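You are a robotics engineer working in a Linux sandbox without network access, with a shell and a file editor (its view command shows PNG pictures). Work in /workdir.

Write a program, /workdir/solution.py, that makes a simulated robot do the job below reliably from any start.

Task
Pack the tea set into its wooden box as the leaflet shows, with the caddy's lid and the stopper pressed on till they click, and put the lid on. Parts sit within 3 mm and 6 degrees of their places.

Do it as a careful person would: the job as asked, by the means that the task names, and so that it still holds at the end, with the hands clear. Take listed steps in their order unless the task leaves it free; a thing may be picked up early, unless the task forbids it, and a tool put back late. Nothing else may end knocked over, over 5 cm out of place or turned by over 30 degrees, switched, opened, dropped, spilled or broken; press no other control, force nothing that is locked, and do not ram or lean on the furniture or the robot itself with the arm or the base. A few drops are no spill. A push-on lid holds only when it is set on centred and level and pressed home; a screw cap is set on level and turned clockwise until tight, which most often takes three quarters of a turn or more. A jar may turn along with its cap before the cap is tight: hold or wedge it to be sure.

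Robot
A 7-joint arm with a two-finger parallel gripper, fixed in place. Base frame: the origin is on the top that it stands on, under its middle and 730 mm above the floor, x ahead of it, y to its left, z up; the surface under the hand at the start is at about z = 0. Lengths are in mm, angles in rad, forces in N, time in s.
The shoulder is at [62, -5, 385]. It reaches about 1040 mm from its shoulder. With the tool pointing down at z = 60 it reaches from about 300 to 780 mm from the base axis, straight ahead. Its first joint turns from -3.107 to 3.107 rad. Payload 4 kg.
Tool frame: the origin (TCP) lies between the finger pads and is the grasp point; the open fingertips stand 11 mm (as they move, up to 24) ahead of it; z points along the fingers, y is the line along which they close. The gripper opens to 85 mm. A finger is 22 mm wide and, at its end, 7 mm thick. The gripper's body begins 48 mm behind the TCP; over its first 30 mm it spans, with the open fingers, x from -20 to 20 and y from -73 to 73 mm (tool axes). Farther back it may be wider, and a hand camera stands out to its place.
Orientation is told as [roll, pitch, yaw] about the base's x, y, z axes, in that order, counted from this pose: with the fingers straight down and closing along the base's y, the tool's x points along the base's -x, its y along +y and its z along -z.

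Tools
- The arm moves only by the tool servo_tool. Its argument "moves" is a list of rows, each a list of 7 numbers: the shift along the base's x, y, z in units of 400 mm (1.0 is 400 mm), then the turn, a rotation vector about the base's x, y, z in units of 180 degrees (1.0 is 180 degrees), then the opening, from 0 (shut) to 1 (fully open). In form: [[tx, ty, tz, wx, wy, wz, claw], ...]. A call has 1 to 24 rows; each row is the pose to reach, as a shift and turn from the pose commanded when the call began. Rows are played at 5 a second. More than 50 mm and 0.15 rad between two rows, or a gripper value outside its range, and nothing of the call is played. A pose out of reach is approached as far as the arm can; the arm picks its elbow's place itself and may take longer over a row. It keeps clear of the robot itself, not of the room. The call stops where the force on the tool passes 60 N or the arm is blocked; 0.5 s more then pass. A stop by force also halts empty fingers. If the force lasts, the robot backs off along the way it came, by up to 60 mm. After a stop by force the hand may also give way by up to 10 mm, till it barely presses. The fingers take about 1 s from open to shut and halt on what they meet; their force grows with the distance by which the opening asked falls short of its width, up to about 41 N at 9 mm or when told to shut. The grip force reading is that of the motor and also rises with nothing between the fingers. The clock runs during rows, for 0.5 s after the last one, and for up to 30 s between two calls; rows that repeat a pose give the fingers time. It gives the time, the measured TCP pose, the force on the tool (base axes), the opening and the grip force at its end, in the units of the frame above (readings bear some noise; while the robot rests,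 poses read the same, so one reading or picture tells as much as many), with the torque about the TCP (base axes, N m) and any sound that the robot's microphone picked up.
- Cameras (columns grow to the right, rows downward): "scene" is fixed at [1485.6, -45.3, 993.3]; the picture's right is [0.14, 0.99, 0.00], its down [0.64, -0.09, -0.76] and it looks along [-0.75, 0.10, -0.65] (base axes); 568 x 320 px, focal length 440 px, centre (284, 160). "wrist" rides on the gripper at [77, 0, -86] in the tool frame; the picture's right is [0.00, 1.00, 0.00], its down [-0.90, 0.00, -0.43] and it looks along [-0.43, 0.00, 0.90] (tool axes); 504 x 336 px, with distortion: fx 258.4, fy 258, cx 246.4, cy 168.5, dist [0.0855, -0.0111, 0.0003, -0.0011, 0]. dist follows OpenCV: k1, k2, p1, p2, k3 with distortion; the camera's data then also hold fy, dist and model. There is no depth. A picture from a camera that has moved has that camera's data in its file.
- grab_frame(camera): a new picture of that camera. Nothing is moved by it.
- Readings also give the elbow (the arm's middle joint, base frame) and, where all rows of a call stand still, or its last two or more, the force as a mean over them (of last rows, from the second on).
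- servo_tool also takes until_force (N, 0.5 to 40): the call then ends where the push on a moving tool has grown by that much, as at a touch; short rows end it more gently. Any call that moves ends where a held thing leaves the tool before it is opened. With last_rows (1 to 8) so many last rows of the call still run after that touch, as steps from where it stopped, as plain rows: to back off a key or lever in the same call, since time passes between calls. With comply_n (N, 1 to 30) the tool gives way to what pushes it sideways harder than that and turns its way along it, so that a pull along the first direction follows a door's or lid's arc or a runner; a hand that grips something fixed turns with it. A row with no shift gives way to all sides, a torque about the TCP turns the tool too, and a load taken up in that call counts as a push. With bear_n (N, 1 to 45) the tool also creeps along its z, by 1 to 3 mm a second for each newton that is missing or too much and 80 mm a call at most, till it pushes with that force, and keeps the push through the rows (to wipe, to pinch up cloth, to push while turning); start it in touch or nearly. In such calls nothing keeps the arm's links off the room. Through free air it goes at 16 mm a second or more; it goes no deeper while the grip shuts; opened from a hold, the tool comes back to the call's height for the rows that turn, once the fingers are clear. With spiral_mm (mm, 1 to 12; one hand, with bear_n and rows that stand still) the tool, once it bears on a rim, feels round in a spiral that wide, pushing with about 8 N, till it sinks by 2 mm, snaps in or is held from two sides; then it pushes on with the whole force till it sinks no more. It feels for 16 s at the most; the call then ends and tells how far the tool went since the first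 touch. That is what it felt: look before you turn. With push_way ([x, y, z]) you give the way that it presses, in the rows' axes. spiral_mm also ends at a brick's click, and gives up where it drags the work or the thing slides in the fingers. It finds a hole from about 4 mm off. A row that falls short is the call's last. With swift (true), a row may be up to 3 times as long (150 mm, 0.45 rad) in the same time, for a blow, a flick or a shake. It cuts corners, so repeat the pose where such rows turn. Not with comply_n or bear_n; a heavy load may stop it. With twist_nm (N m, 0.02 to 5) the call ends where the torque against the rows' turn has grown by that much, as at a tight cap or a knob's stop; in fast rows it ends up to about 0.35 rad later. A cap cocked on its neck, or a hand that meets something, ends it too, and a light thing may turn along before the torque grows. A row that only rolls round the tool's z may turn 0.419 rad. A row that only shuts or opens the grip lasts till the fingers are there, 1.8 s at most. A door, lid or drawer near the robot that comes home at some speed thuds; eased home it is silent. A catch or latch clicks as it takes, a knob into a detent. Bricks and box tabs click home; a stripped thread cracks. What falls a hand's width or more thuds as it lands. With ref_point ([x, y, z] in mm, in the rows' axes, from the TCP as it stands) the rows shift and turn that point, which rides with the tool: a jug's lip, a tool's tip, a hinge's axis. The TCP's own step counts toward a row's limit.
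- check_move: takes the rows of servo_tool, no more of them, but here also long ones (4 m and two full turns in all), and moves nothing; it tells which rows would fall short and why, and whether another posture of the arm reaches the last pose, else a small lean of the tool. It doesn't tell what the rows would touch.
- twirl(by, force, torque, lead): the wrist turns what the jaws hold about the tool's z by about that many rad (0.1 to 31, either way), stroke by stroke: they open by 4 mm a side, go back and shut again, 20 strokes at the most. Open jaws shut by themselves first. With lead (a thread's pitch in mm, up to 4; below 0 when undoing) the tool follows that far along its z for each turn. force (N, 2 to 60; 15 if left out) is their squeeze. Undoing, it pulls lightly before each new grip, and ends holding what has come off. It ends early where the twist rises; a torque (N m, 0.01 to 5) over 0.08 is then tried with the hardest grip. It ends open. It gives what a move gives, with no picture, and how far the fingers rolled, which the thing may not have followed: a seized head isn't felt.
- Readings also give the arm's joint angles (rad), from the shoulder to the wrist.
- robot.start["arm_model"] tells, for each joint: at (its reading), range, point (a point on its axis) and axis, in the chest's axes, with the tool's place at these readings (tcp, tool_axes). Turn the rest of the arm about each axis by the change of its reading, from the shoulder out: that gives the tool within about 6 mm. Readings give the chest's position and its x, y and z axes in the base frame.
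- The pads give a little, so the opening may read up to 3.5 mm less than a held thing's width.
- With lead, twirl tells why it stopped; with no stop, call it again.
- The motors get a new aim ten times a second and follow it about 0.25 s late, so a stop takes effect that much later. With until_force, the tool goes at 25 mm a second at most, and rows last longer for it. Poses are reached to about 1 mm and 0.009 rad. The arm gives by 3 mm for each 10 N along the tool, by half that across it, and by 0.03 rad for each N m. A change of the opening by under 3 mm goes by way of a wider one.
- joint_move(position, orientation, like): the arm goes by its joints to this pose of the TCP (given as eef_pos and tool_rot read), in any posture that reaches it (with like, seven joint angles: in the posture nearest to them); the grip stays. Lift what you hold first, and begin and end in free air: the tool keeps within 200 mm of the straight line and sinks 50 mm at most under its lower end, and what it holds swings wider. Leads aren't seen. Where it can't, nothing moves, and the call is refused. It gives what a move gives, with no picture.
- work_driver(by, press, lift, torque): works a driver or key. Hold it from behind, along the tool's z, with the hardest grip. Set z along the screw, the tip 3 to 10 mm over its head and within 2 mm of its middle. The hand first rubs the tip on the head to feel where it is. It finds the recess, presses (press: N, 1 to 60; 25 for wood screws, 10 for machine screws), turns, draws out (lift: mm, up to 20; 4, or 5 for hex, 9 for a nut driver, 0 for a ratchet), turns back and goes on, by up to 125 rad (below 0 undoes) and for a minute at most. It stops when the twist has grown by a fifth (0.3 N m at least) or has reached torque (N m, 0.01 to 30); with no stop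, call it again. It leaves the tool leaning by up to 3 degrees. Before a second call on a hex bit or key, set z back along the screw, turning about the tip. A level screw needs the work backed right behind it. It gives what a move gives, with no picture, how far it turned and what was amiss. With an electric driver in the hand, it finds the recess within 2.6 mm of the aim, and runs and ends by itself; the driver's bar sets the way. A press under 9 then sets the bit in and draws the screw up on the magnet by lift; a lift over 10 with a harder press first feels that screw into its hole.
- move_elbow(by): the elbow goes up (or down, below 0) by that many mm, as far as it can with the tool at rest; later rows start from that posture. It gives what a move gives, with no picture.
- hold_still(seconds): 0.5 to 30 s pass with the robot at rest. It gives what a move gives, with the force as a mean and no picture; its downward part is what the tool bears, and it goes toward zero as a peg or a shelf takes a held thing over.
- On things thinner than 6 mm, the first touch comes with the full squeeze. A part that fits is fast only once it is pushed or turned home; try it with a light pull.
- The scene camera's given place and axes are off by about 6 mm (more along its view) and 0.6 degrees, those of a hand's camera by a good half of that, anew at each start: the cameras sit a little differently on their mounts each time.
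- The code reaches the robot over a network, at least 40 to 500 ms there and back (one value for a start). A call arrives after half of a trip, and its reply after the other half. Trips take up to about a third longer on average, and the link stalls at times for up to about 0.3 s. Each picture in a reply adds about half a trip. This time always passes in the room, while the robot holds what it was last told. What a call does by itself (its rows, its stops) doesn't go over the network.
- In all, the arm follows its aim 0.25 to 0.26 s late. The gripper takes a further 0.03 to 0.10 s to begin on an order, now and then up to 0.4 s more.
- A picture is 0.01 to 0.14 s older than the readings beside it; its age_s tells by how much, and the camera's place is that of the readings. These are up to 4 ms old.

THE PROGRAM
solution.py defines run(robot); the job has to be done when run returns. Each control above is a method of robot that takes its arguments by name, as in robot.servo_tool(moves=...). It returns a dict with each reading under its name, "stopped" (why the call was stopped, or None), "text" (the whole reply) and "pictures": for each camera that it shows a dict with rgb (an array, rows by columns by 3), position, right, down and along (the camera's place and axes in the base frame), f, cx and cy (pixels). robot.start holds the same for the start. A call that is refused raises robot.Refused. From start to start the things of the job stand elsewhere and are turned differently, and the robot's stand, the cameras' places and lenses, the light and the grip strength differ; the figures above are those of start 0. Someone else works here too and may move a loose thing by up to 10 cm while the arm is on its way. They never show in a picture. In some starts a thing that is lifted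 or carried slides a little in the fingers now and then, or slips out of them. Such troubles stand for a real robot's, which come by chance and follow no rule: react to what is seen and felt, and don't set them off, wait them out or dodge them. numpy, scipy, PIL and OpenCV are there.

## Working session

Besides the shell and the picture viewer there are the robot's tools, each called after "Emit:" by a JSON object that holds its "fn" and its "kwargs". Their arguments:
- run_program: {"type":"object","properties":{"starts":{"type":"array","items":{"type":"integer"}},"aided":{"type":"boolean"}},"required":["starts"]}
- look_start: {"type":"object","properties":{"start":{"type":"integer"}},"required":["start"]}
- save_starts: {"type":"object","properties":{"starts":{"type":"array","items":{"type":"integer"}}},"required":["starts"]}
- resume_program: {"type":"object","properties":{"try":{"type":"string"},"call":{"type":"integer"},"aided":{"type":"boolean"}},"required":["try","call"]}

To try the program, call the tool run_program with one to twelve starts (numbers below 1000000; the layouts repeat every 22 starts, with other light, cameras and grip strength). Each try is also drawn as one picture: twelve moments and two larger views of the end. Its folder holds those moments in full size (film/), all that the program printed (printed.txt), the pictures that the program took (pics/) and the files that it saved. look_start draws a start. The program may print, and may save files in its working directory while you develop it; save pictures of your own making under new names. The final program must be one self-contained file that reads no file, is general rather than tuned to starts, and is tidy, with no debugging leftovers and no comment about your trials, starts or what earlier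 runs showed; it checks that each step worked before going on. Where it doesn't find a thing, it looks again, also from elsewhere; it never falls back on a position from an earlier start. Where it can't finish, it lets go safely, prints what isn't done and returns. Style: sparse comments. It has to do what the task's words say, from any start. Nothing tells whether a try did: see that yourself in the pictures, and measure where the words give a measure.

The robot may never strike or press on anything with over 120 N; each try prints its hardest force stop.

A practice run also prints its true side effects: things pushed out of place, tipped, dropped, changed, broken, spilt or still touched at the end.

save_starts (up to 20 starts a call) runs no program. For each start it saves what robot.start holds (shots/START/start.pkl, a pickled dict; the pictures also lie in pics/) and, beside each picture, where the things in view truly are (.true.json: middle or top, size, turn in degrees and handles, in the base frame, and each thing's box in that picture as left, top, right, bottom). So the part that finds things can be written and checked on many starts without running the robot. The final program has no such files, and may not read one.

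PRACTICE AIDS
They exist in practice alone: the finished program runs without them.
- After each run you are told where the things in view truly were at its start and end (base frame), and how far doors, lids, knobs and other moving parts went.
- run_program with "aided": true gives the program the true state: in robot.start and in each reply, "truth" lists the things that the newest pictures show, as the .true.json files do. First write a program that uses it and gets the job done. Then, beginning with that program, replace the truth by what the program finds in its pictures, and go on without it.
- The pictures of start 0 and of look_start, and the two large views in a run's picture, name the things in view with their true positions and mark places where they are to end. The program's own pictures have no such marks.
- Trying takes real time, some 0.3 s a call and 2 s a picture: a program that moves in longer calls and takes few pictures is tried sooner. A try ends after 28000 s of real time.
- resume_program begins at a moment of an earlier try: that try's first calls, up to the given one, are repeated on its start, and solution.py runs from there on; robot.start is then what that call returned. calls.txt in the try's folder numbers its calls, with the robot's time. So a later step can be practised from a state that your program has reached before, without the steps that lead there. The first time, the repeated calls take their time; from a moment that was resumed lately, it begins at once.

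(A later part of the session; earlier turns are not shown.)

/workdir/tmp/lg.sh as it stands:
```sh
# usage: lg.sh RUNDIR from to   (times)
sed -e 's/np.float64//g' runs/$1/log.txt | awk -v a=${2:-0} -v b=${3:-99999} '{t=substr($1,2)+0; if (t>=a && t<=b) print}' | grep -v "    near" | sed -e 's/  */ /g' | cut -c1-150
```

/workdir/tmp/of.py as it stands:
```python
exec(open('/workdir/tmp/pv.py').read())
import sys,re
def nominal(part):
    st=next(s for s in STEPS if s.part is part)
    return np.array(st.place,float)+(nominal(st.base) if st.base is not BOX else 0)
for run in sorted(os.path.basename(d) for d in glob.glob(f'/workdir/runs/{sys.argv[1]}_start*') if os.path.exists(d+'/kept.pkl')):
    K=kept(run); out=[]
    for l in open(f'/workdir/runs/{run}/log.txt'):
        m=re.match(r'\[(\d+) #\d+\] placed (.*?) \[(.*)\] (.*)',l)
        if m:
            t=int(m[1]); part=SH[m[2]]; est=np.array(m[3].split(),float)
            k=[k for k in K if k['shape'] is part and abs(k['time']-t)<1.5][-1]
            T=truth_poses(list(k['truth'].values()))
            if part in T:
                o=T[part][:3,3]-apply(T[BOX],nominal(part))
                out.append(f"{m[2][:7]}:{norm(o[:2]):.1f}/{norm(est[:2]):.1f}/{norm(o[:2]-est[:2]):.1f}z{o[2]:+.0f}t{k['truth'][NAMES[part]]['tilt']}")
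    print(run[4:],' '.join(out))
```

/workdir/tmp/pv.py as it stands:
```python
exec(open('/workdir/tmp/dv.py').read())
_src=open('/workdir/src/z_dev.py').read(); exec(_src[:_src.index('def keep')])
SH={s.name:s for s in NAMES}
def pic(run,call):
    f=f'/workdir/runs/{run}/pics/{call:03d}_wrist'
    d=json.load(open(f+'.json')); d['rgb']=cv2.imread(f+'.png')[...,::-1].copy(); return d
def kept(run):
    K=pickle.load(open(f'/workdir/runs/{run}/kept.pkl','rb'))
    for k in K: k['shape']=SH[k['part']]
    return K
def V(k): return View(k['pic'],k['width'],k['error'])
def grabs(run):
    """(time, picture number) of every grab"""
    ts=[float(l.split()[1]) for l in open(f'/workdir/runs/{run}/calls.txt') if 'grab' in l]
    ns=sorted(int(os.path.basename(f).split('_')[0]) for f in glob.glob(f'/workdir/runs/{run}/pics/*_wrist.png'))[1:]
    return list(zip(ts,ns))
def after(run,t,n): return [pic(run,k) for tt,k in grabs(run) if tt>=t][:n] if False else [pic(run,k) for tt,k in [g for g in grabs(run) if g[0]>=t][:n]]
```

Emit:
{"fn": "run_program", "kwargs": {"starts": [3,7,5,10,1,8,11,12,16,18,20,21], "aided": true}}

```text
start 3: the program ran to its end; ended at 1483 s after 956 calls; force stops 0; side effects: none; picture: runs/022_start3/film.png
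truly, at the start (base frame, mm): wooden tea set box middle [298.0, 160.0, 67.0], turned 139.0 degrees; black lacquer caddy middle [589.0, 78.0, 25.0], turned 21.0 degrees; blue and white napkin tube middle [740.0, 91.0, 26.0], turned 75.0 degrees; pale inner tray middle [188.0, 515.0, 17.0], turned 131.0 degrees; green sweets gourd middle [498.0, 209.0, 32.0], turned -41.0 degrees; brown whisk tube middle [726.0, 2.0, 33.0], turned -161.0 degrees; travel tea bowl middle [592.0, -82.0, 35.0], turned 136.0 degrees; small bamboo whisk middle [522.0, 30.0, 47.0], turned 108.0 degrees; bamboo tea scoop middle [476.0, -108.0, 17.0], turned 136.0 degrees; wooden box lid middle [47.0, 390.0, 21.0], turned 131.0 degrees; yellow incense case middle [452.0, 280.0, 9.0], turned -106.0 degrees; black caddy lid middle [441.0, 4.0, 14.0], turned -63.0 degrees; straw stopper middle [383.0, -43.0, 13.0], turned 41.0 degrees; red utensil tray middle [566.0, -15.0, 7.0], turned 136.0 degrees
truly, at the end (base frame, mm): wooden tea set box middle [298.0, 160.0, 67.0], turned 139.0 degrees; wooden box lid middle [298.0, 159.0, 145.0], turned 140.0 degrees
[159] Trying again: the bowl is no longer where it was.
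[654] Trying again: the hand touched something beside the stopper.
[1295] Trying again: the box lid slid in the fingers.
[1401] Trying again: the box lid slid in the fingers.
[1483] The tea set is packed and the lid is on.

start 7: the program ran to its end; ended at 2002 s after 1289 calls; force stops 0; side effects: cb cloth is still touched; picture: runs/022_start7/film.png
truly, at the start (base frame, mm): wooden tea set box middle [401.0, 119.0, 67.0], turned 134.0 degrees; black lacquer caddy middle [833.0, -145.0, 21.0], turned -114.0 degrees; blue and white napkin tube middle [596.0, 197.0, 26.0], turned 71.0 degrees; pale inner tray middle [296.0, 463.0, 17.0], turned 131.0 degrees; green sweets gourd middle [769.0, 52.0, 36.0], turned 5.0 degrees; brown whisk tube middle [646.0, 92.0, 33.0], turned -156.0 degrees; travel tea bowl middle [691.0, -101.0, 35.0], turned 135.0 degrees; small bamboo whisk middle [486.0, 373.0, 43.0], turned 94.0 degrees; bamboo tea scoop middle [575.0, -126.0, 17.0], turned 135.0 degrees; wooden box lid middle [155.0, 339.0, 21.0], turned 131.0 degrees; yellow incense case middle [543.0, 163.0, 9.0], turned 158.0 degrees; black caddy lid middle [564.0, 5.0, 14.0], turned 135.0 degrees; straw stopper middle [510.0, 273.0, 13.0], turned -45.0 degrees; red lid tray middle [221.0, 397.0, 7.0], turned 131.0 degrees
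truly, at the end (base frame, mm): wooden tea set box middle [400.0, 119.0, 67.0], turned 134.0 degrees; blue and white napkin tube middle [351.0, 102.0, 40.0], turned 155.0 degrees; pale inner tray middle [296.0, 463.0, 17.0], turned 131.0 degrees; green sweets gourd middle [769.0, 52.0, 36.0], turned 5.0 degrees; brown whisk tube middle [646.0, 92.0, 33.0], turned -156.0 degrees; travel tea bowl middle [436.0, 82.0, 39.0], turned 164.0 degrees; small bamboo whisk middle [486.0, 373.0, 43.0], turned 94.0 degrees; bamboo tea scoop middle [575.0, -126.0, 17.0], turned 135.0 degrees; wooden box lid middle [155.0, 339.0, 21.0], turned 131.0 degrees; yellow incense case middle [543.0, 163.0, 9.0], turned 158.0 degrees; black caddy lid middle [436.0, 84.0, 66.0], turned -123.0 degrees; straw stopper middle [510.0, 273.0, 13.0], turned -45.0 degrees; red lid tray middle [221.0, 397.0, 7.0], turned 131.0 degrees; red utensil tray middle [666.0, -34.0, 7.0], turned 135.0 degrees; red gift box inner wall middle [540.0, 257.0, -198.0], turned to 0.0 degrees (shut 90.0, open 0.0); brown sweets tray middle [320.0, 369.0, -193.0], turned 135.0 degrees
truly, parts that move: red gift box inner wall turns from 90 (shut) to 0 (open) degrees: 0 at the start, 0 to 0 on the way, 0 at the end
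[449] Trying again: the napkin tube does not sit in its place.
[672] Trying again: the napkin tube does not go into its place.
[902] Trying again: the napkin tube does not go into its place.
[1124] Trying again: the napkin tube does not go into its place.
[1355] Trying again: the napkin tube does not go into its place.
[1588] Trying again: the napkin tube does not go into its place.
[1814] Trying again: the napkin tube does not go into its place.
Traceback (most recent call last):
  File "solution.py", line 1807, in run
    _run(robot)
    ~~~~^^^^^^^
  File "solution.py", line 1743, in run
    packer.run()
    ~~~~~~~~~~^^
  File "solution.py", line 1730, in run
    self.pack(step)
    ~~~~~~~~~^^^^^^
  File "solution.py", line 1694, in pack
    self.seat(step, target)
    ~~~~~~~~~^^^^^^^^^^^^^^
  File "solution.py", line 1628, in seat
    if not arm.feel(raised(aim, -7), 2):
           ~~~~~~~~^^^^^^^^^^^^^^^^^^^^
  File "solution.py", line 862, in feel
    if not self.play(straight(self.aim, goal, stride), until_force=force):
           ~~~~~~~~~^^^^^^^^^^^^^^^^^^^^^^^^^^^^^^^^^^^^^^^^^^^^^^^^^^^^^
  File "solution.py", line 829, in play
    self.reading = self.robot.servo_tool(moves=self.rows(part), **options)
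                   ~~~~~~~~~~~~~~~~~~~~~^^^^^^^^^^^^^^^^^^^^^^^^^^^^^^^^^^
  File "solution.py", line 1795, in call
    if self.time > LIMIT: raise RuntimeError("dev time limit")
                          ^^^^^^^^^^^^^^^^^^^^^^^^^^^^^^^^^^^^
RuntimeError: dev time limit

start 5: the program ran to its end; ended at 941 s after 638 calls; force stops 0; side effects: none; picture: runs/022_start5/film.png
truly, at the start (base frame, mm): wooden tea set box middle [452.0, 109.0, 67.0], turned 142.0 degrees; black lacquer caddy middle [648.0, -80.0, 25.0], turned 135.0 degrees; blue and white napkin tube middle [648.0, 120.0, 26.0], turned -137.0 degrees; pale inner tray middle [330.0, 438.0, 17.0], turned 137.0 degrees; green sweets gourd middle [580.0, 227.0, 32.0], turned -52.0 degrees; brown whisk tube middle [690.0, 179.0, 29.0], turned 12.0 degrees; travel tea bowl middle [726.0, -136.0, 35.0], turned 135.0 degrees; small bamboo whisk middle [834.0, -181.0, 43.0], turned -155.0 degrees; bamboo tea scoop middle [610.0, -162.0, 17.0], turned 135.0 degrees; wooden box lid middle [203.0, 300.0, 21.0], turned 137.0 degrees; yellow incense case middle [673.0, 8.0, 13.0], turned 135.0 degrees; black caddy lid middle [583.0, -45.0, 14.0], turned 149.0 degrees; straw stopper middle [871.0, 45.0, 13.0], turned -98.0 degrees; red lid tray middle [262.0, 365.0, 7.0], turned 137.0 degrees; tea set leaflet middle [370.0, -223.0, 133.0], turned 139.0 degrees; red utensil tray middle [701.0, -69.0, 7.0], turned 135.0 degrees
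truly, at the end (base frame, mm): wooden tea set box middle [452.0, 109.0, 67.0], turned 142.0 degrees; wooden box lid middle [453.0, 109.0, 145.0], turned 142.0 degrees; red utensil tray middle [701.0, -69.0, 7.0], turned 135.0 degrees
[940] The tea set is packed and the lid is on.

start 10: the program ran to its end; ended at 1376 s after 660 calls; force stops 0; side effects: none; picture: runs/022_start10/film.png
truly, at the start (base frame, mm): wooden tea set box middle [247.0, -143.0, 67.0], turned 84.0 degrees; black lacquer caddy middle [303.0, -397.0, 25.0], turned 23.0 degrees; blue and white napkin tube middle [520.0, -249.0, 26.0], turned -14.0 degrees; pale inner tray middle [432.0, 145.0, 17.0], turned 90.0 degrees; green sweets gourd middle [455.0, -632.0, 32.0], turned -98.0 degrees; brown whisk tube middle [456.0, -548.0, 33.0], turned 165.0 degrees; travel tea bowl middle [317.0, -510.0, 35.0], turned 90.0 degrees; small bamboo whisk middle [155.0, -324.0, 43.0], turned -135.0 degrees; bamboo tea scoop middle [217.0, -446.0, 17.0], turned 90.0 degrees; wooden box lid middle [244.0, 145.0, 21.0], turned 90.0 degrees; yellow incense case middle [452.0, -184.0, 9.0], turned -162.0 degrees; black caddy lid middle [297.0, -658.0, 10.0], turned 38.0 degrees; straw stopper middle [382.0, -37.0, 13.0], turned -39.0 degrees; red utensil tray middle [347.0, -445.0, 7.0], turned 90.0 degrees; tea set leaflet middle [-9.0, -377.0, 133.0], turned 90.0 degrees
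truly, at the end (base frame, mm): wooden tea set box middle [247.0, -143.0, 67.0], turned 84.0 degrees; wooden box lid middle [247.0, -142.0, 145.0], turned -96.0 degrees; red utensil tray middle [347.0, -445.0, 7.0], turned 90.0 degrees; tea set leaflet middle [-9.0, -377.0, 133.0], turned 90.0 degrees
[1376] The tea set is packed and the lid is on.

start 1: the program ran to its end; ended at 1692 s after 980 calls; force stops 0; side effects: none; picture: runs/022_start1/film.png
truly, at the start (base frame, mm): wooden tea set box middle [392.0, 115.0, 67.0], turned 130.0 degrees; black lacquer caddy middle [613.0, -44.0, 25.0], turned 135.0 degrees; blue and white napkin tube middle [758.0, 161.0, 26.0], turned -131.0 degrees; pale inner tray middle [295.0, 454.0, 17.0], turned 132.0 degrees; green sweets gourd middle [485.0, 361.0, 32.0], turned 39.0 degrees; brown whisk tube middle [631.0, 86.0, 33.0], turned 110.0 degrees; travel tea bowl middle [831.0, -102.0, 33.0], turned -141.0 degrees; small bamboo whisk middle [692.0, -67.0, 47.0], turned 65.0 degrees; bamboo tea scoop middle [574.0, -126.0, 17.0], turned 135.0 degrees; wooden box lid middle [156.0, 328.0, 21.0], turned 132.0 degrees; yellow incense case middle [574.0, 183.0, 9.0], turned 124.0 degrees; black caddy lid middle [563.0, 5.0, 14.0], turned 135.0 degrees; straw stopper middle [701.0, 132.0, 13.0], turned 141.0 degrees; red lid tray middle [221.0, 387.0, 7.0], turned 132.0 degrees
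truly, at the end (base frame, mm): wooden tea set box middle [392.0, 115.0, 67.0], turned 130.0 degrees; wooden box lid middle [392.0, 116.0, 145.0], turned 130.0 degrees; red utensil tray middle [666.0, -34.0, 7.0], turned 135.0 degrees
[362] Trying again: the caddy lid does not sit in its place.
[497] Trying again: a move was cut short (out of reach).
[600] Trying again: a move was cut short (out of reach).
[716] Trying again: the caddy lid does not sit in its place.
[1599] Trying again: the box lid slid in the fingers.
[1691] The tea set is packed and the lid is on.

start 8: the program ran to its end; ended at 1417 s after 758 calls; force stops 0; side effects: none; picture: runs/022_start8/film.png
truly, at the start (base frame, mm): wooden tea set box middle [332.0, 181.0, 67.0], turned 133.0 degrees; black lacquer caddy middle [648.0, 185.0, 25.0], turned -7.0 degrees; blue and white napkin tube middle [762.0, 84.0, 30.0], turned 173.0 degrees; pale inner tray middle [241.0, 535.0, 17.0], turned 135.0 degrees; green sweets gourd middle [437.0, 339.0, 32.0], turned -130.0 degrees; brown whisk tube middle [632.0, -25.0, 33.0], turned 3.0 degrees; travel tea bowl middle [791.0, -91.0, 31.0], turned -17.0 degrees; small bamboo whisk middle [529.0, 329.0, 43.0], turned -17.0 degrees; bamboo tea scoop middle [504.0, -55.0, 17.0], turned 135.0 degrees; wooden box lid middle [109.0, 402.0, 21.0], turned 135.0 degrees; yellow incense case middle [582.0, 105.0, 13.0], turned 75.0 degrees; black caddy lid middle [547.0, 21.0, 14.0], turned 111.0 degrees; straw stopper middle [460.0, 422.0, 13.0], turned 155.0 degrees; red utensil tray middle [595.0, 37.0, 7.0], turned 135.0 degrees; tea set leaflet middle [331.0, -201.0, 133.0], turned 135.0 degrees
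truly, at the end (base frame, mm): wooden tea set box middle [332.0, 181.0, 67.0], turned 133.0 degrees; wooden box lid middle [333.0, 181.0, 145.0], turned 133.0 degrees; red utensil tray middle [595.0, 37.0, 7.0], turned 135.0 degrees
[299] Trying again: a move was cut short (stopped in row 8: the held thing left the tool; the commanded pose is now the measured one).
[1318] Trying again: the arm finds no way there.
[1417] The tea set is packed and the lid is on.

start 11: the program ran to its end; ended at 1255 s after 728 calls; force stops 0; side effects: none; picture: runs/022_start11/film.png
truly, at the start (base frame, mm): wooden tea set box middle [373.0, 154.0, 67.0], turned 144.0 degrees; black lacquer caddy middle [737.0, -134.0, 21.0], turned 93.0 degrees; blue and white napkin tube middle [708.0, 53.0, 30.0], turned 104.0 degrees; pale inner tray middle [258.0, 492.0, 17.0], turned 128.0 degrees; green sweets gourd middle [566.0, 207.0, 32.0], turned -35.0 degrees; brown whisk tube middle [788.0, 4.0, 33.0], turned 17.0 degrees; travel tea bowl middle [656.0, -66.0, 35.0], turned 135.0 degrees; small bamboo whisk middle [535.0, 325.0, 43.0], turned 160.0 degrees; bamboo tea scoop middle [539.0, -91.0, 17.0], turned 135.0 degrees; wooden box lid middle [110.0, 375.0, 21.0], turned 128.0 degrees; yellow incense case middle [591.0, 288.0, 9.0], turned -92.0 degrees; black caddy lid middle [589.0, 33.0, 14.0], turned -106.0 degrees; straw stopper middle [414.0, 356.0, 13.0], turned -15.0 degrees; red utensil tray middle [631.0, 2.0, 7.0], turned 135.0 degrees
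truly, at the end (base frame, mm): wooden tea set box middle [373.0, 154.0, 67.0], turned 144.0 degrees; wooden box lid middle [373.0, 155.0, 145.0], turned 144.0 degrees; red utensil tray middle [631.0, 2.0, 7.0], turned 135.0 degrees
[598] Trying again: a move was cut short (out of reach).
[795] Trying again: the whisk tube slid in the fingers.
[1255] The tea set is packed and the lid is on.

start 12: the program ran to its end; ended at 857 s after 607 calls; force stops 0; side effects: none; picture: runs/022_start12/film.png
truly, at the start (base frame, mm): wooden tea set box middle [328.0, 203.0, 67.0], turned -128.0 degrees; black lacquer caddy middle [582.0, 272.0, 21.0], turned -179.0 degrees; blue and white napkin tube middle [495.0, 328.0, 26.0], turned 41.0 degrees; pale inner tray middle [208.0, 547.0, 17.0], turned 135.0 degrees; green sweets gourd middle [423.0, 381.0, 32.0], turned 167.0 degrees; brown whisk tube middle [716.0, 114.0, 33.0], turned 78.0 degrees; travel tea bowl middle [780.0, -62.0, 31.0], turned 133.0 degrees; small bamboo whisk middle [434.0, 102.0, 43.0], turned 59.0 degrees; bamboo tea scoop middle [504.0, -55.0, 17.0], turned 135.0 degrees; wooden box lid middle [75.0, 413.0, 21.0], turned 135.0 degrees; yellow incense case middle [593.0, 101.0, 13.0], turned -110.0 degrees; black caddy lid middle [493.0, 76.0, 14.0], turned 135.0 degrees; straw stopper middle [521.0, -16.0, 17.0], turned -66.0 degrees; red utensil tray middle [595.0, 37.0, 7.0], turned 135.0 degrees
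truly, at the end (base frame, mm): wooden tea set box middle [328.0, 203.0, 67.0], turned -128.0 degrees; wooden box lid middle [327.0, 204.0, 145.0], turned 51.0 degrees
truly, parts that move: red gift box inner wall turns from 90 (shut) to 0 (open) degrees: 0 at the start, 0 to 0 on the way, 0 at the end
[856] The tea set is packed and the lid is on.

start 16: the program ran to its end; ended at 1111 s after 696 calls; force stops 0; side effects: none; picture: runs/022_start16/film.png
truly, at the start (base frame, mm): wooden tea set box middle [333.0, 115.0, 67.0], turned 136.0 degrees; black lacquer caddy middle [495.0, -37.0, 25.0], turned 168.0 degrees; blue and white napkin tube middle [402.0, -103.0, 26.0], turned 119.0 degrees; pale inner tray middle [222.0, 474.0, 17.0], turned 136.0 degrees; green sweets gourd middle [686.0, 61.0, 36.0], turned 138.0 degrees; brown whisk tube middle [741.0, -128.0, 29.0], turned -110.0 degrees; travel tea bowl middle [620.0, -101.0, 35.0], turned 135.0 degrees; small bamboo whisk middle [500.0, 148.0, 43.0], turned 132.0 degrees; bamboo tea scoop middle [504.0, -126.0, 17.0], turned 135.0 degrees; wooden box lid middle [92.0, 338.0, 21.0], turned 136.0 degrees; yellow incense case middle [468.0, 311.0, 9.0], turned 179.0 degrees; black caddy lid middle [542.0, 62.0, 14.0], turned -111.0 degrees; straw stopper middle [502.0, 213.0, 13.0], turned -55.0 degrees; red lid tray middle [153.0, 401.0, 7.0], turned 136.0 degrees
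truly, at the end (base frame, mm): wooden tea set box middle [333.0, 114.0, 67.0], turned 136.0 degrees; wooden box lid middle [333.0, 115.0, 145.0], turned 136.0 degrees; red utensil tray middle [595.0, -34.0, 7.0], turned 135.0 degrees
[467] Trying again: the gourd is no longer where it was.
[1111] The tea set is packed and the lid is on.

start 18: the program ran to its end; ended at 1228 s after 665 calls; force stops 0; side effects: none; picture: runs/022_start18/film.png
truly, at the start (base frame, mm): wooden tea set box middle [328.0, 172.0, 67.0], turned 137.0 degrees; black lacquer caddy middle [510.0, 42.0, 25.0], turned -14.0 degrees; blue and white napkin tube middle [679.0, 129.0, 30.0], turned 30.0 degrees; pale inner tray middle [223.0, 541.0, 17.0], turned 136.0 degrees; green sweets gourd middle [453.0, 255.0, 32.0], turned -134.0 degrees; brown whisk tube middle [727.0, -119.0, 29.0], turned 74.0 degrees; travel tea bowl middle [620.0, -30.0, 35.0], turned 135.0 degrees; small bamboo whisk middle [487.0, 321.0, 43.0], turned 31.0 degrees; bamboo tea scoop middle [504.0, -55.0, 17.0], turned 135.0 degrees; wooden box lid middle [93.0, 406.0, 21.0], turned 136.0 degrees; yellow incense case middle [548.0, 249.0, 9.0], turned 135.0 degrees; black caddy lid middle [384.0, 370.0, 10.0], turned 8.0 degrees; straw stopper middle [713.0, 185.0, 13.0], turned -55.0 degrees; red lid tray middle [154.0, 469.0, 7.0], turned 136.0 degrees
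truly, at the end (base frame, mm): wooden tea set box middle [328.0, 172.0, 67.0], turned 137.0 degrees; wooden box lid middle [328.0, 171.0, 145.0], turned 138.0 degrees; red utensil tray middle [595.0, 37.0, 7.0], turned 135.0 degrees
truly, parts that move: red gift box inner wall turns from 90 (shut) to 0 (open) degrees: 0 at the start, 0 to 0 on the way, 0 at the end
[1135] Trying again: the arm finds no way there.
[1228] The tea set is packed and the lid is on.

start 20: the program ran to its end; ended at 1168 s after 712 calls; force stops 0; side effects: none; picture: runs/022_start20/film.png
truly, at the start (base frame, mm): wooden tea set box middle [352.0, 143.0, 67.0], turned 136.0 degrees; black lacquer caddy middle [576.0, 70.0, 25.0], turned 28.0 degrees; blue and white napkin tube middle [616.0, 125.0, 30.0], turned -120.0 degrees; pale inner tray middle [277.0, 482.0, 17.0], turned 131.0 degrees; green sweets gourd middle [573.0, -35.0, 36.0], turned 159.0 degrees; brown whisk tube middle [766.0, 133.0, 29.0], turned 43.0 degrees; travel tea bowl middle [723.0, -71.0, 35.0], turned -64.0 degrees; small bamboo whisk middle [775.0, 10.0, 47.0], turned -41.0 degrees; bamboo tea scoop middle [540.0, -97.0, 17.0], turned 134.0 degrees; wooden box lid middle [135.0, 358.0, 21.0], turned 131.0 degrees; yellow incense case middle [527.0, 173.0, 9.0], turned 141.0 degrees; black caddy lid middle [499.0, 248.0, 10.0], turned -157.0 degrees; straw stopper middle [634.0, 246.0, 13.0], turned -175.0 degrees; red lid tray middle [202.0, 416.0, 7.0], turned 131.0 degrees
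truly, at the end (base frame, mm): wooden tea set box middle [352.0, 143.0, 67.0], turned 136.0 degrees; wooden box lid middle [352.0, 144.0, 145.0], turned 136.0 degrees; tea set leaflet middle [365.0, -172.0, 133.0], turned 126.0 degrees
[227] Trying again: the caddy is no longer where it was.
[504] Trying again: the arm finds no way there.
[506] While putting it back, the arm finds no way there.
[508] While putting it back, the arm finds no way there.
[510] While putting it back, the arm finds no way there.
[1168] The tea set is packed and the lid is on.

start 21: the program ran to its end; ended at 1005 s after 642 calls; force stops 0; side effects: none; picture: runs/022_start21/film.png
truly, at the start (base frame, mm): wooden tea set box middle [425.0, 72.0, 67.0], turned 130.0 degrees; black lacquer caddy middle [586.0, 253.0, 21.0], turned -129.0 degrees; blue and white napkin tube middle [738.0, 22.0, 30.0], turned -85.0 degrees; pale inner tray middle [342.0, 414.0, 17.0], turned 127.0 degrees; green sweets gourd middle [506.0, 290.0, 32.0], turned 106.0 degrees; brown whisk tube middle [848.0, -155.0, 29.0], turned 40.0 degrees; travel tea bowl middle [726.0, -136.0, 35.0], turned 135.0 degrees; small bamboo whisk middle [634.0, 192.0, 43.0], turned 178.0 degrees; bamboo tea scoop middle [610.0, -161.0, 17.0], turned 135.0 degrees; wooden box lid middle [191.0, 302.0, 21.0], turned 127.0 degrees; yellow incense case middle [561.0, 170.0, 9.0], turned -40.0 degrees; black caddy lid middle [599.0, -30.0, 14.0], turned 135.0 degrees; straw stopper middle [863.0, -52.0, 17.0], turned 161.0 degrees; red lid tray middle [261.0, 355.0, 7.0], turned 127.0 degrees
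truly, at the end (base frame, mm): wooden tea set box middle [425.0, 72.0, 67.0], turned 130.0 degrees; wooden box lid middle [424.0, 72.0, 145.0], turned 130.0 degrees; red utensil tray middle [701.0, -69.0, 7.0], turned 135.0 degrees; tea set leaflet middle [403.0, -269.0, 133.0], turned 145.0 degrees
[394] Trying again: the gourd is no longer where it was.
[1004] The tea set is packed and the lid is on.
```

```bash
cd /workdir
cp solution.py old/solution_022.py; sh tmp/lg.sh 022_start7 355 700 | cut -c1-140 | head -90; grep -h "cpu\|ELBOW" runs/022*/log.txt | cut -c1-150; grep -c "by joints" runs/022*/log.txt
```

```text
[371 #207] track box [ 0.01 0.07 0. -0.05] 0.99
[371 #207] track caddy lid [-0.15 1.19 0. 0. ] 0.83
[371 #207] truth-est [-0.71 -1.35 0.96] tilt 0 0.1
[371 #207] loosened caddy lid [436.7 85.37 54.89] 0.83 [436.18 85.08 55.19] 4.14 0.88
[371 #207] placed caddy lid [-0.09 1.81 0. -0. 0. 0. ] 0.83
[378 #213] track napkin tube [-0.32 -0.27 0. -0. ] 0.81
[378 #213] truth-est [-0.45 -0.81 -0. ] tilt 0 0.0
[378 #213] loosened napkin tube [596.45 197.82 0. ] 0.81 [596.35 198.02 0.67] 0.35 0.83
[378 #213] grip napkin tube 2.11 7 [ -0. -95.74 30. ]
[388 #217] seen [-0.16 0.25 -0. ] 0.91
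[393 #220] seen [ 0.15 0.1 -0. ] 0.85
[398 #223] gripped 30.1 23.0 [ 0. -0.23 0. ] 0
[400 #225] watch [-0.12 0.08 0.12] 0.08 0.73 0.73 30.1
[400 #225] truth-est [-0.31 -0.95 0.09] tilt 0 0.0
[409 #229] watch [ 0.36 -0.2 -0.38] 0.21 0.75 0.73 30.1
[409 #229] truth-est [-1.22 -0.66 -0.26] tilt 0 0.2
[409 #229] box [ 0.21 -0.06 0.06] 1.0
[417 #232] watch [ 1.19 -0.05 -1.23] 0.17 0.7 0.73 30.1
[417 #232] truth-est [-0.85 -1.53 -0.24] tilt 0 0.4
[428 #239] touch [0. 0.] [-0.27 0.78 0.48 -0.09 0.29 0. ] False
[449 #250] track box [ 0.07 -0.03 -0. -0. ] 0.89
[449 #250] track napkin tube [-1.37 -0.51 0. -0. ] 0.54
[449 #250] truth-est [0.07 0.2 0.01] tilt 0 0.1
[449 #250] loosened napkin tube [353.92 103.86 7.99] 0.54 [348.4 99.82 10.63] 10.45 0.69
[449 #250] placed napkin tube [-6.89 -4.55 2.64 -6.45 8.29 -0.01] 0.54
[449 #250] PRINT Trying again: the napkin tube does not sit in its place.
[456 #256] track box [-0.16 0.16 0. -0.02] 0.94
[456 #256] track box [0. 0.01 0. 0. ] 0.94
[464 #262] track napkin tube [-0.3 -0. -0. 0.43] 0.7
[464 #262] truth-est [ 2.17 1.3 -2.19] tilt 0 10.5
[464 #262] loosened napkin tube [348.14 99.77 10.63] 0.69 [345.18 98.34 11.63] 14.68 0.7
[464 #262] grip napkin tube -1.55 7 [ 35.22 -105.7 4.59]
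[480 #266] seen [-0.46 -0.84 0. ] 0.51
[484 #269] seen [ 0.3 0. -0. ] 0.7
[489 #272] gripped 29.6 22.4 [-0.1 0.14 0. ] 0
[491 #274] watch [-0.11 0.12 -0.79] 0.6 0.43 0.33 29.6
[491 #274] truth-est [ 1.68 0.94 -1.39] tilt 0 10.5
[502 #279] watch [-0.24 -0.14 -0.8 ] 0.7 0.39 0.33 29.6
[502 #279] truth-est [-1.59 -4.27 -1.27] tilt 10 0.4
[502 #279] box [-0.01 -0.04 -0. ] 0.95
[510 #282] watch [ 2.21 -0.23 -0.96] 1.12 0.39 0.33 29.6
[510 #282] truth-est [-1.11 -3.19 -1.85] tilt 10 0.4
[520 #289] touch [0. 0.] [-0.03 -0.56 9.45 0.27 0.23 0.01] False
[521 #291] watch [ 2.43 -0.28 -1.14] 1.19 0.39 0.33 29.6
[521 #291] truth-est [-1.49 -3.97 -1.29] tilt 10 0.5
[530 #298] touch [1.4 0. ] [ 1.08 1.08 8.6 -0.15 0.26 -0.02] False
[541 #306] touch [-1.4 0. ] [-0.92 -0.32 8.8 -0.17 0.38 -0.05] False
[551 #314] touch [0.7 1.2] [1.08 0.48 8.8 0.11 0.13 0.11] False
[562 #322] touch [-0.7 -1.2] [-0.92 -1.02 8.7 -0.1 -0.22 0.1 ] False
[572 #330] touch [-0.7 1.2] [-1.42 1.68 8.3 -0.09 -0.16 0.14] False
[582 #338] touch [ 0.7 -1.2] [-0.02 -0.62 8.8 -0.1 -0.22 0.1 ] False
[590 #343] touch [0. 0.] [ 0.98 -0.32 8.8 0.36 0.17 -0.21] False
[600 #351] touch [2.4 1.4] [ 2.08 2.58 8.4 -0.14 0.08 -0.15] False
[610 #359] touch [-2.4 -1.4] [-1.92 -0.82 8.8 0.14 0.23 0.08] False
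[621 #367] touch [0. 2.8] [-0.02 3.28 7.8 0.09 -0.38 0.07] False
[630 #374] touch [0. 0.] [ 0.28 0.48 8.5 0.15 -0.17 0.01] False
[640 #382] touch [-0. -2.8] [ 0.88 -2.22 9.5 -0.44 0.28 -0.01] False
[651 #390] touch [-2.4 1.4] [-2.32 1.88 8.7 0.13 -0.22 -0.03] False
[661 #398] touch [ 2.4 -1.4] [ 1.88 -1.82 9.5 0.02 0.21 -0.02] False
[671 #406] touch [0. 0.] [-0.42 0.68 8.4 0.01 -0.25 -0.02] False
[672 #407] PRINT Trying again: the napkin tube does not go into its place.
[700 #422] track box [ 0.1 0.08 -0. 0.01] 0.94
[700 #422] track box [-0. -0. -0. -0.] 0.94
[161 #85]       ELBOW [465.4, -72.6, 472.5] [-0.168, 1.356, -0.054, 0.545, -0.148, 1.086, 0.564]
[162 #86]       ELBOW [463.8, -75.4, 476.3] [-0.169, 1.353, -0.056, 0.546, -0.152, 1.089, 0.559]
[164 #87]       ELBOW [463.8, -75.4, 476.3] [-0.169, 1.354, -0.056, 0.545, -0.152, 1.091, 0.557]
[1024 #587]       ELBOW [459.6, 99.2, 476.8] [0.257, 1.351, 0.253, 0.56, -0.241, 1.447, 0.077]
[1088 #616]       ELBOW [359.6, -297.9, 398.6] [-0.766, 1.55, -0.695, 0.983, -0.183, 1.26, 2.19]
[1090 #617]       ELBOW [401.1, -239.4, 436.6] [-0.593, 1.449, -0.227, 0.995, -0.667, 1.37, 2.44]
[1092 #618]       ELBOW [401.1, -239.4, 436.6] [-0.595, 1.45, -0.229, 0.998, -0.665, 1.368, 2.442]
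[1095 #619]       ELBOW [405.4, -235.1, 419.6] [-0.595, 1.489, -0.23, 0.976, -0.66, 1.358, 2.456]
[1096 #620]       ELBOW [404.8, -236.8, 415.5] [-0.59, 1.497, -0.229, 0.953, -0.653, 1.379, 2.442]
[1098 #621]       ELBOW [406.7, -238.4, 417.5] [-0.588, 1.497, -0.229, 0.955, -0.654, 1.377, 2.442]
[1100 #622]       ELBOW [398.7, -235.7, 458.3] [-0.599, 1.401, -0.244, 1.035, -0.653, 1.375, 2.419]
[1691 #980] cpu 175.31 lowest elbow 398.6
[638 #311]       ELBOW [-30.5, 408.8, 326.5] [1.813, 1.698, 1.138, 2.138, -0.813, 0.735, -1.422]
[758 #362]       ELBOW [441.5, 168.9, 448.8] [0.445, 1.393, 1.484, 2.257, -2.3, 1.33, 1.58]
[1077 #513]       ELBOW [321.9, 282.9, 216.3] [-2.332, -1.981, -0.18, 2.295, 2.459, -2.002, -3.061]
[1078 #514]       ELBOW [321.8, 285.3, 216.1] [-2.334, -1.983, -0.182, 2.292, 2.459, -2.004, -3.063]
[1083 #517]       ELBOW [345.6, 304.8, 337.1] [-2.335, -1.689, -0.155, 2.115, 2.538, -1.911, -2.995]
[1376 #660] cpu 137.47 lowest elbow 216.1
[598 #336]       ELBOW [476.5, -5.0, 316.6] [0.021, 1.745, -2.014, 1.977, -1.541, -1.613, 3.058]
[1255 #728] cpu 153.42 lowest elbow 316.6
[648 #437]       ELBOW [465.8, -94.7, 443.4] [-0.213, 1.445, -1.117, 2.313, -0.239, -0.269, 1.902]
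[856 #607] cpu 132.16 lowest elbow 443.4
[206 #120]       ELBOW [170.6, -398.1, 476.0] [-1.276, 1.363, -1.527, 2.325, -1.651, -0.78, 3.061]
[971 #597]       ELBOW [216.9, -380.5, 295.1] [-1.148, 1.794, -2.402, 2.344, -1.958, -1.63, 3.077]
[974 #599]       ELBOW [232.5, -382.8, 421.3] [-1.108, 1.487, -2.585, 2.108, -2.192, -1.656, 3.023]
[1111 #696] cpu 145.58 lowest elbow 295.1
[581 #306]       ELBOW [458.1, 105.8, 470.9] [0.274, 1.368, 0.328, 0.545, 2.642, -1.389, 2.306]
[597 #313]       ELBOW [401.6, 230.2, 478.2] [0.602, 1.339, 0.782, 0.798, 2.539, -1.192, -1.408]
[901 #469]       ELBOW [457.3, -97.2, 475.8] [-0.211, 1.368, -1.025, 2.323, 0.232, -0.269, 1.417]
[1126 #605]       ELBOW [458.0, -131.9, 424.5] [-0.293, 1.487, -1.255, 1.944, -2.698, -0.831, -1.59]
[1228 #665] cpu 143.22 lowest elbow 424.5
[518 #317]       ELBOW [394.3, -256.2, 408.3] [-0.625, 1.527, -1.902, 2.026, -1.689, -1.33, 2.998]
[523 #318]       ELBOW [383.7, -263.4, 324.1] [-0.651, 1.723, -1.693, 2.08, -1.435, -1.236, 3.014]
[524 #319]       ELBOW [386.8, -266.8, 328.4] [-0.653, 1.719, -1.689, 2.08, -1.435, -1.23, 3.014]
[526 #320]       ELBOW [386.8, -266.8, 328.4] [-0.653, 1.719, -1.691, 2.079, -1.436, -1.229, 3.014]
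[528 #321]       ELBOW [388.5, -260.5, 368.7] [-0.641, 1.628, -1.768, 2.07, -1.545, -1.255, 3.0]
[1008 #608]       ELBOW [301.5, -277.5, 181.7] [-0.805, 2.084, -2.89, 2.313, -2.14, -2.051, 3.058]
[1010 #609]       ELBOW [301.5, -277.5, 181.7] [-0.805, 2.082, -2.889, 2.311, -2.142, -2.051, 3.058]
[1013 #612]       ELBOW [300.7, -345.2, 346.6] [-0.918, 1.667, -2.8, 2.093, -2.297, -1.822, 3.046]
[1168 #712] cpu 146.82 lowest elbow 181.7
[504 #318]       ELBOW [457.8, 133.1, 351.9] [0.328, 1.653, -0.188, 0.393, -1.819, -1.306, 1.183]
[527 #329]       ELBOW [473.9, -10.5, 468.6] [-0.012, 1.382, -0.243, 0.597, -2.473, -0.916, 2.108]
[529 #331]       ELBOW [476.9, -15.0, 445.7] [-0.016, 1.428, -0.248, 0.579, -2.461, -0.887, 2.089]
[531 #332]       ELBOW [476.9, -15.0, 445.7] [-0.016, 1.426, -0.248, 0.581, -2.461, -0.887, 2.089]
[533 #334]       ELBOW [473.1, -14.3, 457.4] [-0.017, 1.403, -0.257, 0.588, -2.459, -0.906, 2.094]
[944 #604]       ELBOW [475.9, -31.6, 361.4] [-0.044, 1.641, -2.168, 2.288, -1.892, -1.607, 3.061]
[945 #605]       ELBOW [475.9, -31.6, 361.4] [-0.044, 1.639, -2.166, 2.286, -1.894, -1.607, 3.063]
[1004 #642] cpu 140.19 lowest elbow 351.9
[800 #455]       ELBOW [466.8, -75.3, 479.8] [-0.176, 1.349, 0.0, 0.546, -0.079, 1.777, -0.148]
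[802 #457]       ELBOW [468.6, -80.7, 443.1] [-0.176, 1.431, 0.002, 0.52, -0.079, 1.724, -0.141]
[803 #458]       ELBOW [468.3, -77.3, 450.4] [-0.175, 1.415, 0.003, 0.55, -0.079, 1.695, -0.15]
[806 #460]       ELBOW [471.5, -78.9, 425.6] [-0.175, 1.475, 0.002, 0.517, -0.084, 1.674, -0.145]
[806 #461]       ELBOW [471.0, -77.0, 421.9] [-0.173, 1.478, 0.003, 0.501, -0.08, 1.684, -0.138]
[808 #462]       ELBOW [471.0, -77.0, 421.9] [-0.175, 1.478, 0.003, 0.497, -0.08, 1.686, -0.138]
[810 #464]       ELBOW [466.0, -78.7, 438.5] [-0.173, 1.449, 0.002, 0.517, -0.08, 1.696, -0.14]
[815 #467]       ELBOW [362.4, -278.5, 476.4] [-0.728, 1.36, -0.447, 2.22, 0.4, -1.148, 0.66]
[816 #468]       ELBOW [362.4, -280.8, 463.5] [-0.733, 1.393, -0.447, 2.204, 0.407, -1.155, 0.675]
[822 #472]       ELBOW [429.6, -181.4, 473.5] [-0.44, 1.36, -0.091, 2.18, 0.464, -1.347, 0.304]
[824 #473]       ELBOW [428.8, -180.2, 472.0] [-0.443, 1.36, -0.089, 2.182, 0.468, -1.347, 0.304]
[825 #474]       ELBOW [428.8, -180.2, 472.0] [-0.443, 1.36, -0.091, 2.182, 0.466, -1.347, 0.304]
[1070 #629]       ELBOW [461.7, -137.4, 414.1] [-0.305, 1.511, -1.148, 2.398, -0.433, -0.309, 2.182]
[1483 #956] cpu 228.72 lowest elbow 414.1
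[459 #303]       ELBOW [413.2, -211.5, 457.8] [-0.52, 1.403, -0.497, 1.354, 1.278, -0.445, -0.23]
[505 #323]       ELBOW [474.5, -0.9, 475.2] [0.01, 1.354, -0.178, 0.759, 0.312, 0.616, -0.227]
[506 #324]       ELBOW [471.5, -0.9, 476.8] [0.007, 1.353, -0.178, 0.768, 0.312, 0.604, -0.227]
[940 #638] cpu 134.97 lowest elbow 457.8
[232 #123]       ELBOW [467.9, -57.3, 474.2] [-0.122, 1.353, 0.278, 0.569, -0.318, 0.979, 0.124]
[234 #124]       ELBOW [467.5, -56.6, 471.8] [-0.124, 1.356, 0.278, 0.559, -0.321, 0.988, 0.115]
[237 #126]       ELBOW [468.7, -56.0, 454.9] [-0.12, 1.401, 0.278, 0.546, -0.319, 0.953, 0.11]
[238 #127]       ELBOW [468.7, -56.0, 454.9] [-0.122, 1.401, 0.278, 0.546, -0.319, 0.953, 0.11]
[241 #129]       ELBOW [470.3, -56.9, 466.5] [-0.119, 1.375, 0.278, 0.557, -0.316, 0.969, 0.108]
[2002 #1289] cpu 178.51 lowest elbow 454.9
[899 #480]       ELBOW [277.9, 346.2, 473.1] [1.035, 1.339, 1.077, 2.449, -1.869, 1.691, 3.061]
[900 #481]       ELBOW [279.3, 348.1, 472.2] [1.033, 1.339, 1.075, 2.449, -1.869, 1.691, 3.061]
[902 #482]       ELBOW [279.3, 348.1, 472.2] [1.033, 1.339, 1.075, 2.449, -1.869, 1.691, 3.061]
[1309 #698]       ELBOW [450.1, -145.8, 429.4] [-0.335, 1.482, -1.257, 1.955, -2.693, -0.827, -1.597]
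[1417 #758] cpu 157.15 lowest elbow 429.4
runs/022_start1/log.txt:1
runs/022_start10/log.txt:2
runs/022_start11/log.txt:1
runs/022_start12/log.txt:1
runs/022_start16/log.txt:2
runs/022_start18/log.txt:2
runs/022_start20/log.txt:6
runs/022_start21/log.txt:1
runs/022_start3/log.txt:0
runs/022_start5/log.txt:1
runs/022_start7/log.txt:0
runs/022_start8/log.txt:5
```

```bash
cd /workdir && sed -i 's/np.array(m\[3\].split(),float)/np.array(m[3].split(),float)/' tmp/of.py && timeout 250 python3 tmp/of.py 022
```

```text
start1 bowl:0.2/0.7/0.5z+0t0 caddy:0.8/0.4/0.8z+0t0 caddy l:2.3/2.8/0.6z+0t0 caddy l:2.2/2.7/0.8z+1t0 caddy l:1.2/1.2/0.2z+1t0 napkin :1.2/0.8/0.4z+0t0 gourd:1.8/1.4/0.6z+0t0 stopper:1.9/1.1/0.9z+0t0 whisk t:1.0/1.1/0.1z+0t0 whisk:0.5/0.3/0.5z+0t0 inner t:1.0/0.6/0.5z+0t0 scoop:1.2/0.8/0.7z+0t0 incense:0.1/0.9/0.8z+0t0 box lid:1.0/0.8/0.4z+0t0
start10 bowl:0.4/0.5/0.1z+0t0 caddy:0.4/0.6/0.2z+0t0 caddy l:0.4/0.3/0.2z+0t0 napkin :0.8/0.4/0.4z+0t0 gourd:1.0/0.5/0.7z+0t0 stopper:1.0/1.0/0.2z+0t0 whisk t:0.8/0.8/0.2z+0t0 whisk:2.1/1.4/0.8z+0t0 inner t:1.0/0.6/0.7z+0t0 scoop:1.0/0.2/1.1z+0t0 incense:0.2/1.4/1.2z+0t0 box lid:1.0/0.9/0.3z+0t0
start11 bowl:0.7/0.7/0.8z+0t0 caddy:0.7/1.4/0.9z+0t0 caddy l:0.7/0.8/0.8z+0t0 napkin :0.8/1.6/0.9z+0t0 gourd:1.1/1.2/0.2z+0t0 stopper:1.9/1.3/0.8z+0t0 whisk t:0.9/1.2/1.1z+0t0 whisk:0.9/0.9/0.5z+0t0 inner t:0.0/0.1/0.1z+0t0 scoop:0.1/1.4/1.4z+0t0 incense:1.7/1.1/0.6z+0t0 box lid:1.0/0.1/1.1z+0t0
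start12 bowl:0.4/1.2/0.9z+0t0 caddy:0.4/0.6/0.2z+0t0 caddy l:1.3/0.5/0.9z+0t0 napkin :1.6/1.4/0.2z+0t0 gourd:0.8/0.5/0.7z+0t0 stopper:0.8/1.0/0.8z+0t0 whisk t:1.0/0.5/0.7z+0t0 whisk:1.0/0.6/0.7z+0t0 inner t:0.0/0.3/0.3z+0t0 scoop:0.3/0.6/0.9z+0t0 incense:0.3/0.9/0.9z+0t0 box lid:1.4/0.9/0.7z+0t0
start16 bowl:0.7/0.4/0.9z+0t0 caddy:0.7/0.4/1.0z+0t0 caddy l:1.4/0.9/0.7z+0t0 napkin :1.2/0.2/1.3z+0t0 gourd:0.4/1.1/1.1z+0t0 stopper:0.4/0.5/0.2z+0t0 whisk t:0.8/1.1/0.7z+0t0 whisk:1.7/2.0/0.4z+0t0 inner t:1.0/0.7/0.3z+0t0 scoop:2.1/2.4/0.7z+0t0 incense:0.9/1.3/0.5z+0t0 box lid:1.0/1.0/0.5z+0t0
start18 bowl:1.4/0.8/1.2z+0t0 caddy:0.7/0.7/0.5z+0t0 caddy l:1.4/0.8/1.2z+0t0 napkin :2.2/1.6/1.1z+0t0 gourd:2.7/1.5/1.2z+0t0 stopper:1.7/0.6/1.2z+0t0 whisk t:0.8/0.6/0.3z+0t0 whisk:0.8/0.3/0.6z+0t0 inner t:1.0/0.7/0.5z+0t0 scoop:0.6/1.0/0.4z+0t0 incense:0.7/0.7/0.5z+0t0 box lid:1.0/0.3/1.0z+0t0
start20 bowl:1.4/1.2/0.3z+0t0 caddy:1.4/1.6/0.5z+0t0 caddy l:2.7/1.6/1.2z+0t0 napkin :0.7/0.3/0.9z+0t0 gourd:0.4/0.4/0.1z+0t0 stopper:0.4/0.3/0.2z+0t0 whisk t:1.4/0.4/1.1z+0t0 whisk:1.2/1.1/0.5z+0t0 inner t:1.4/0.4/1.0z+0t0 scoop:2.1/2.3/0.7z+0t0 incense:1.9/1.8/0.5z+0t0 box lid:1.0/0.9/0.3z+0t0
start21 bowl:1.2/1.2/0.2z+0t0 caddy:0.8/0.9/0.6z+0t0 caddy l:2.1/1.6/0.7z+0t0 napkin :1.1/1.2/0.3z+0t0 gourd:0.8/0.7/0.3z+0t0 stopper:0.8/0.5/0.3z+0t0 whisk t:1.0/0.7/1.3z+0t0 whisk:0.5/1.0/0.6z+0t0 inner t:1.0/0.7/0.9z+0t0 scoop:1.8/1.1/1.9z+0t0 incense:0.9/1.1/1.0z+0t0 box lid:1.0/0.5/0.7z+0t0
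start3 bowl:0.7/0.7/0.6z+0t0 caddy:1.6/0.8/0.9z+0t0 caddy l:2.2/1.3/0.9z+0t0 napkin :0.9/0.9/1.8z+0t0 gourd:1.2/0.7/1.0z+0t0 stopper:1.9/0.6/1.3z+0t0 whisk t:2.2/1.6/1.4z+0t0 whisk:1.2/0.6/0.6z+0t0 inner t:1.0/1.1/0.2z+0t0 scoop:1.1/2.3/1.4z+0t0 incense:1.6/1.5/0.2z+0t0 box lid:1.0/1.3/1.1z+0t0
start5 bowl:1.0/1.0/0.5z+0t0 caddy:1.6/0.5/1.2z+0t0 caddy l:1.6/0.7/1.0z+0t0 napkin :1.0/0.6/0.7z+0t0 gourd:0.8/0.9/0.7z+0t0 stopper:0.8/1.1/0.4z+0t0 whisk t:1.2/0.6/1.1z+0t0 whisk:0.5/1.1/1.0z+0t0 inner t:0.0/0.7/0.7z+0t0 scoop:0.3/0.9/1.2z+0t0 incense:0.3/0.8/1.1z+0t0 box lid:1.0/1.2/0.7z+0t0
start7 bowl:0.7/0.6/0.8z+0t0 caddy:1.8/1.0/0.8z+0t0 caddy l:1.8/1.8/0.7z+1t0 napkin :0.5/8.3/8.7z+0t0
start8 bowl:0.8/0.8/0.9z+0t0 caddy:1.8/1.1/0.8z+0t0 caddy l:1.5/0.9/0.7z+0t0 napkin :0.8/0.8/0.5z+0t0 gourd:0.3/0.7/0.3z+0t0 stopper:1.1/1.0/0.9z+0t0 whisk t:0.3/1.0/1.3z+0t0 whisk:1.0/0.2/0.9z+0t0 inner t:1.0/0.5/0.6z+0t0 scoop:0.6/0.3/0.9z+0t0 incense:1.5/1.0/0.7z+0t0 box lid:1.0/0.7/0.5z+0t0
```

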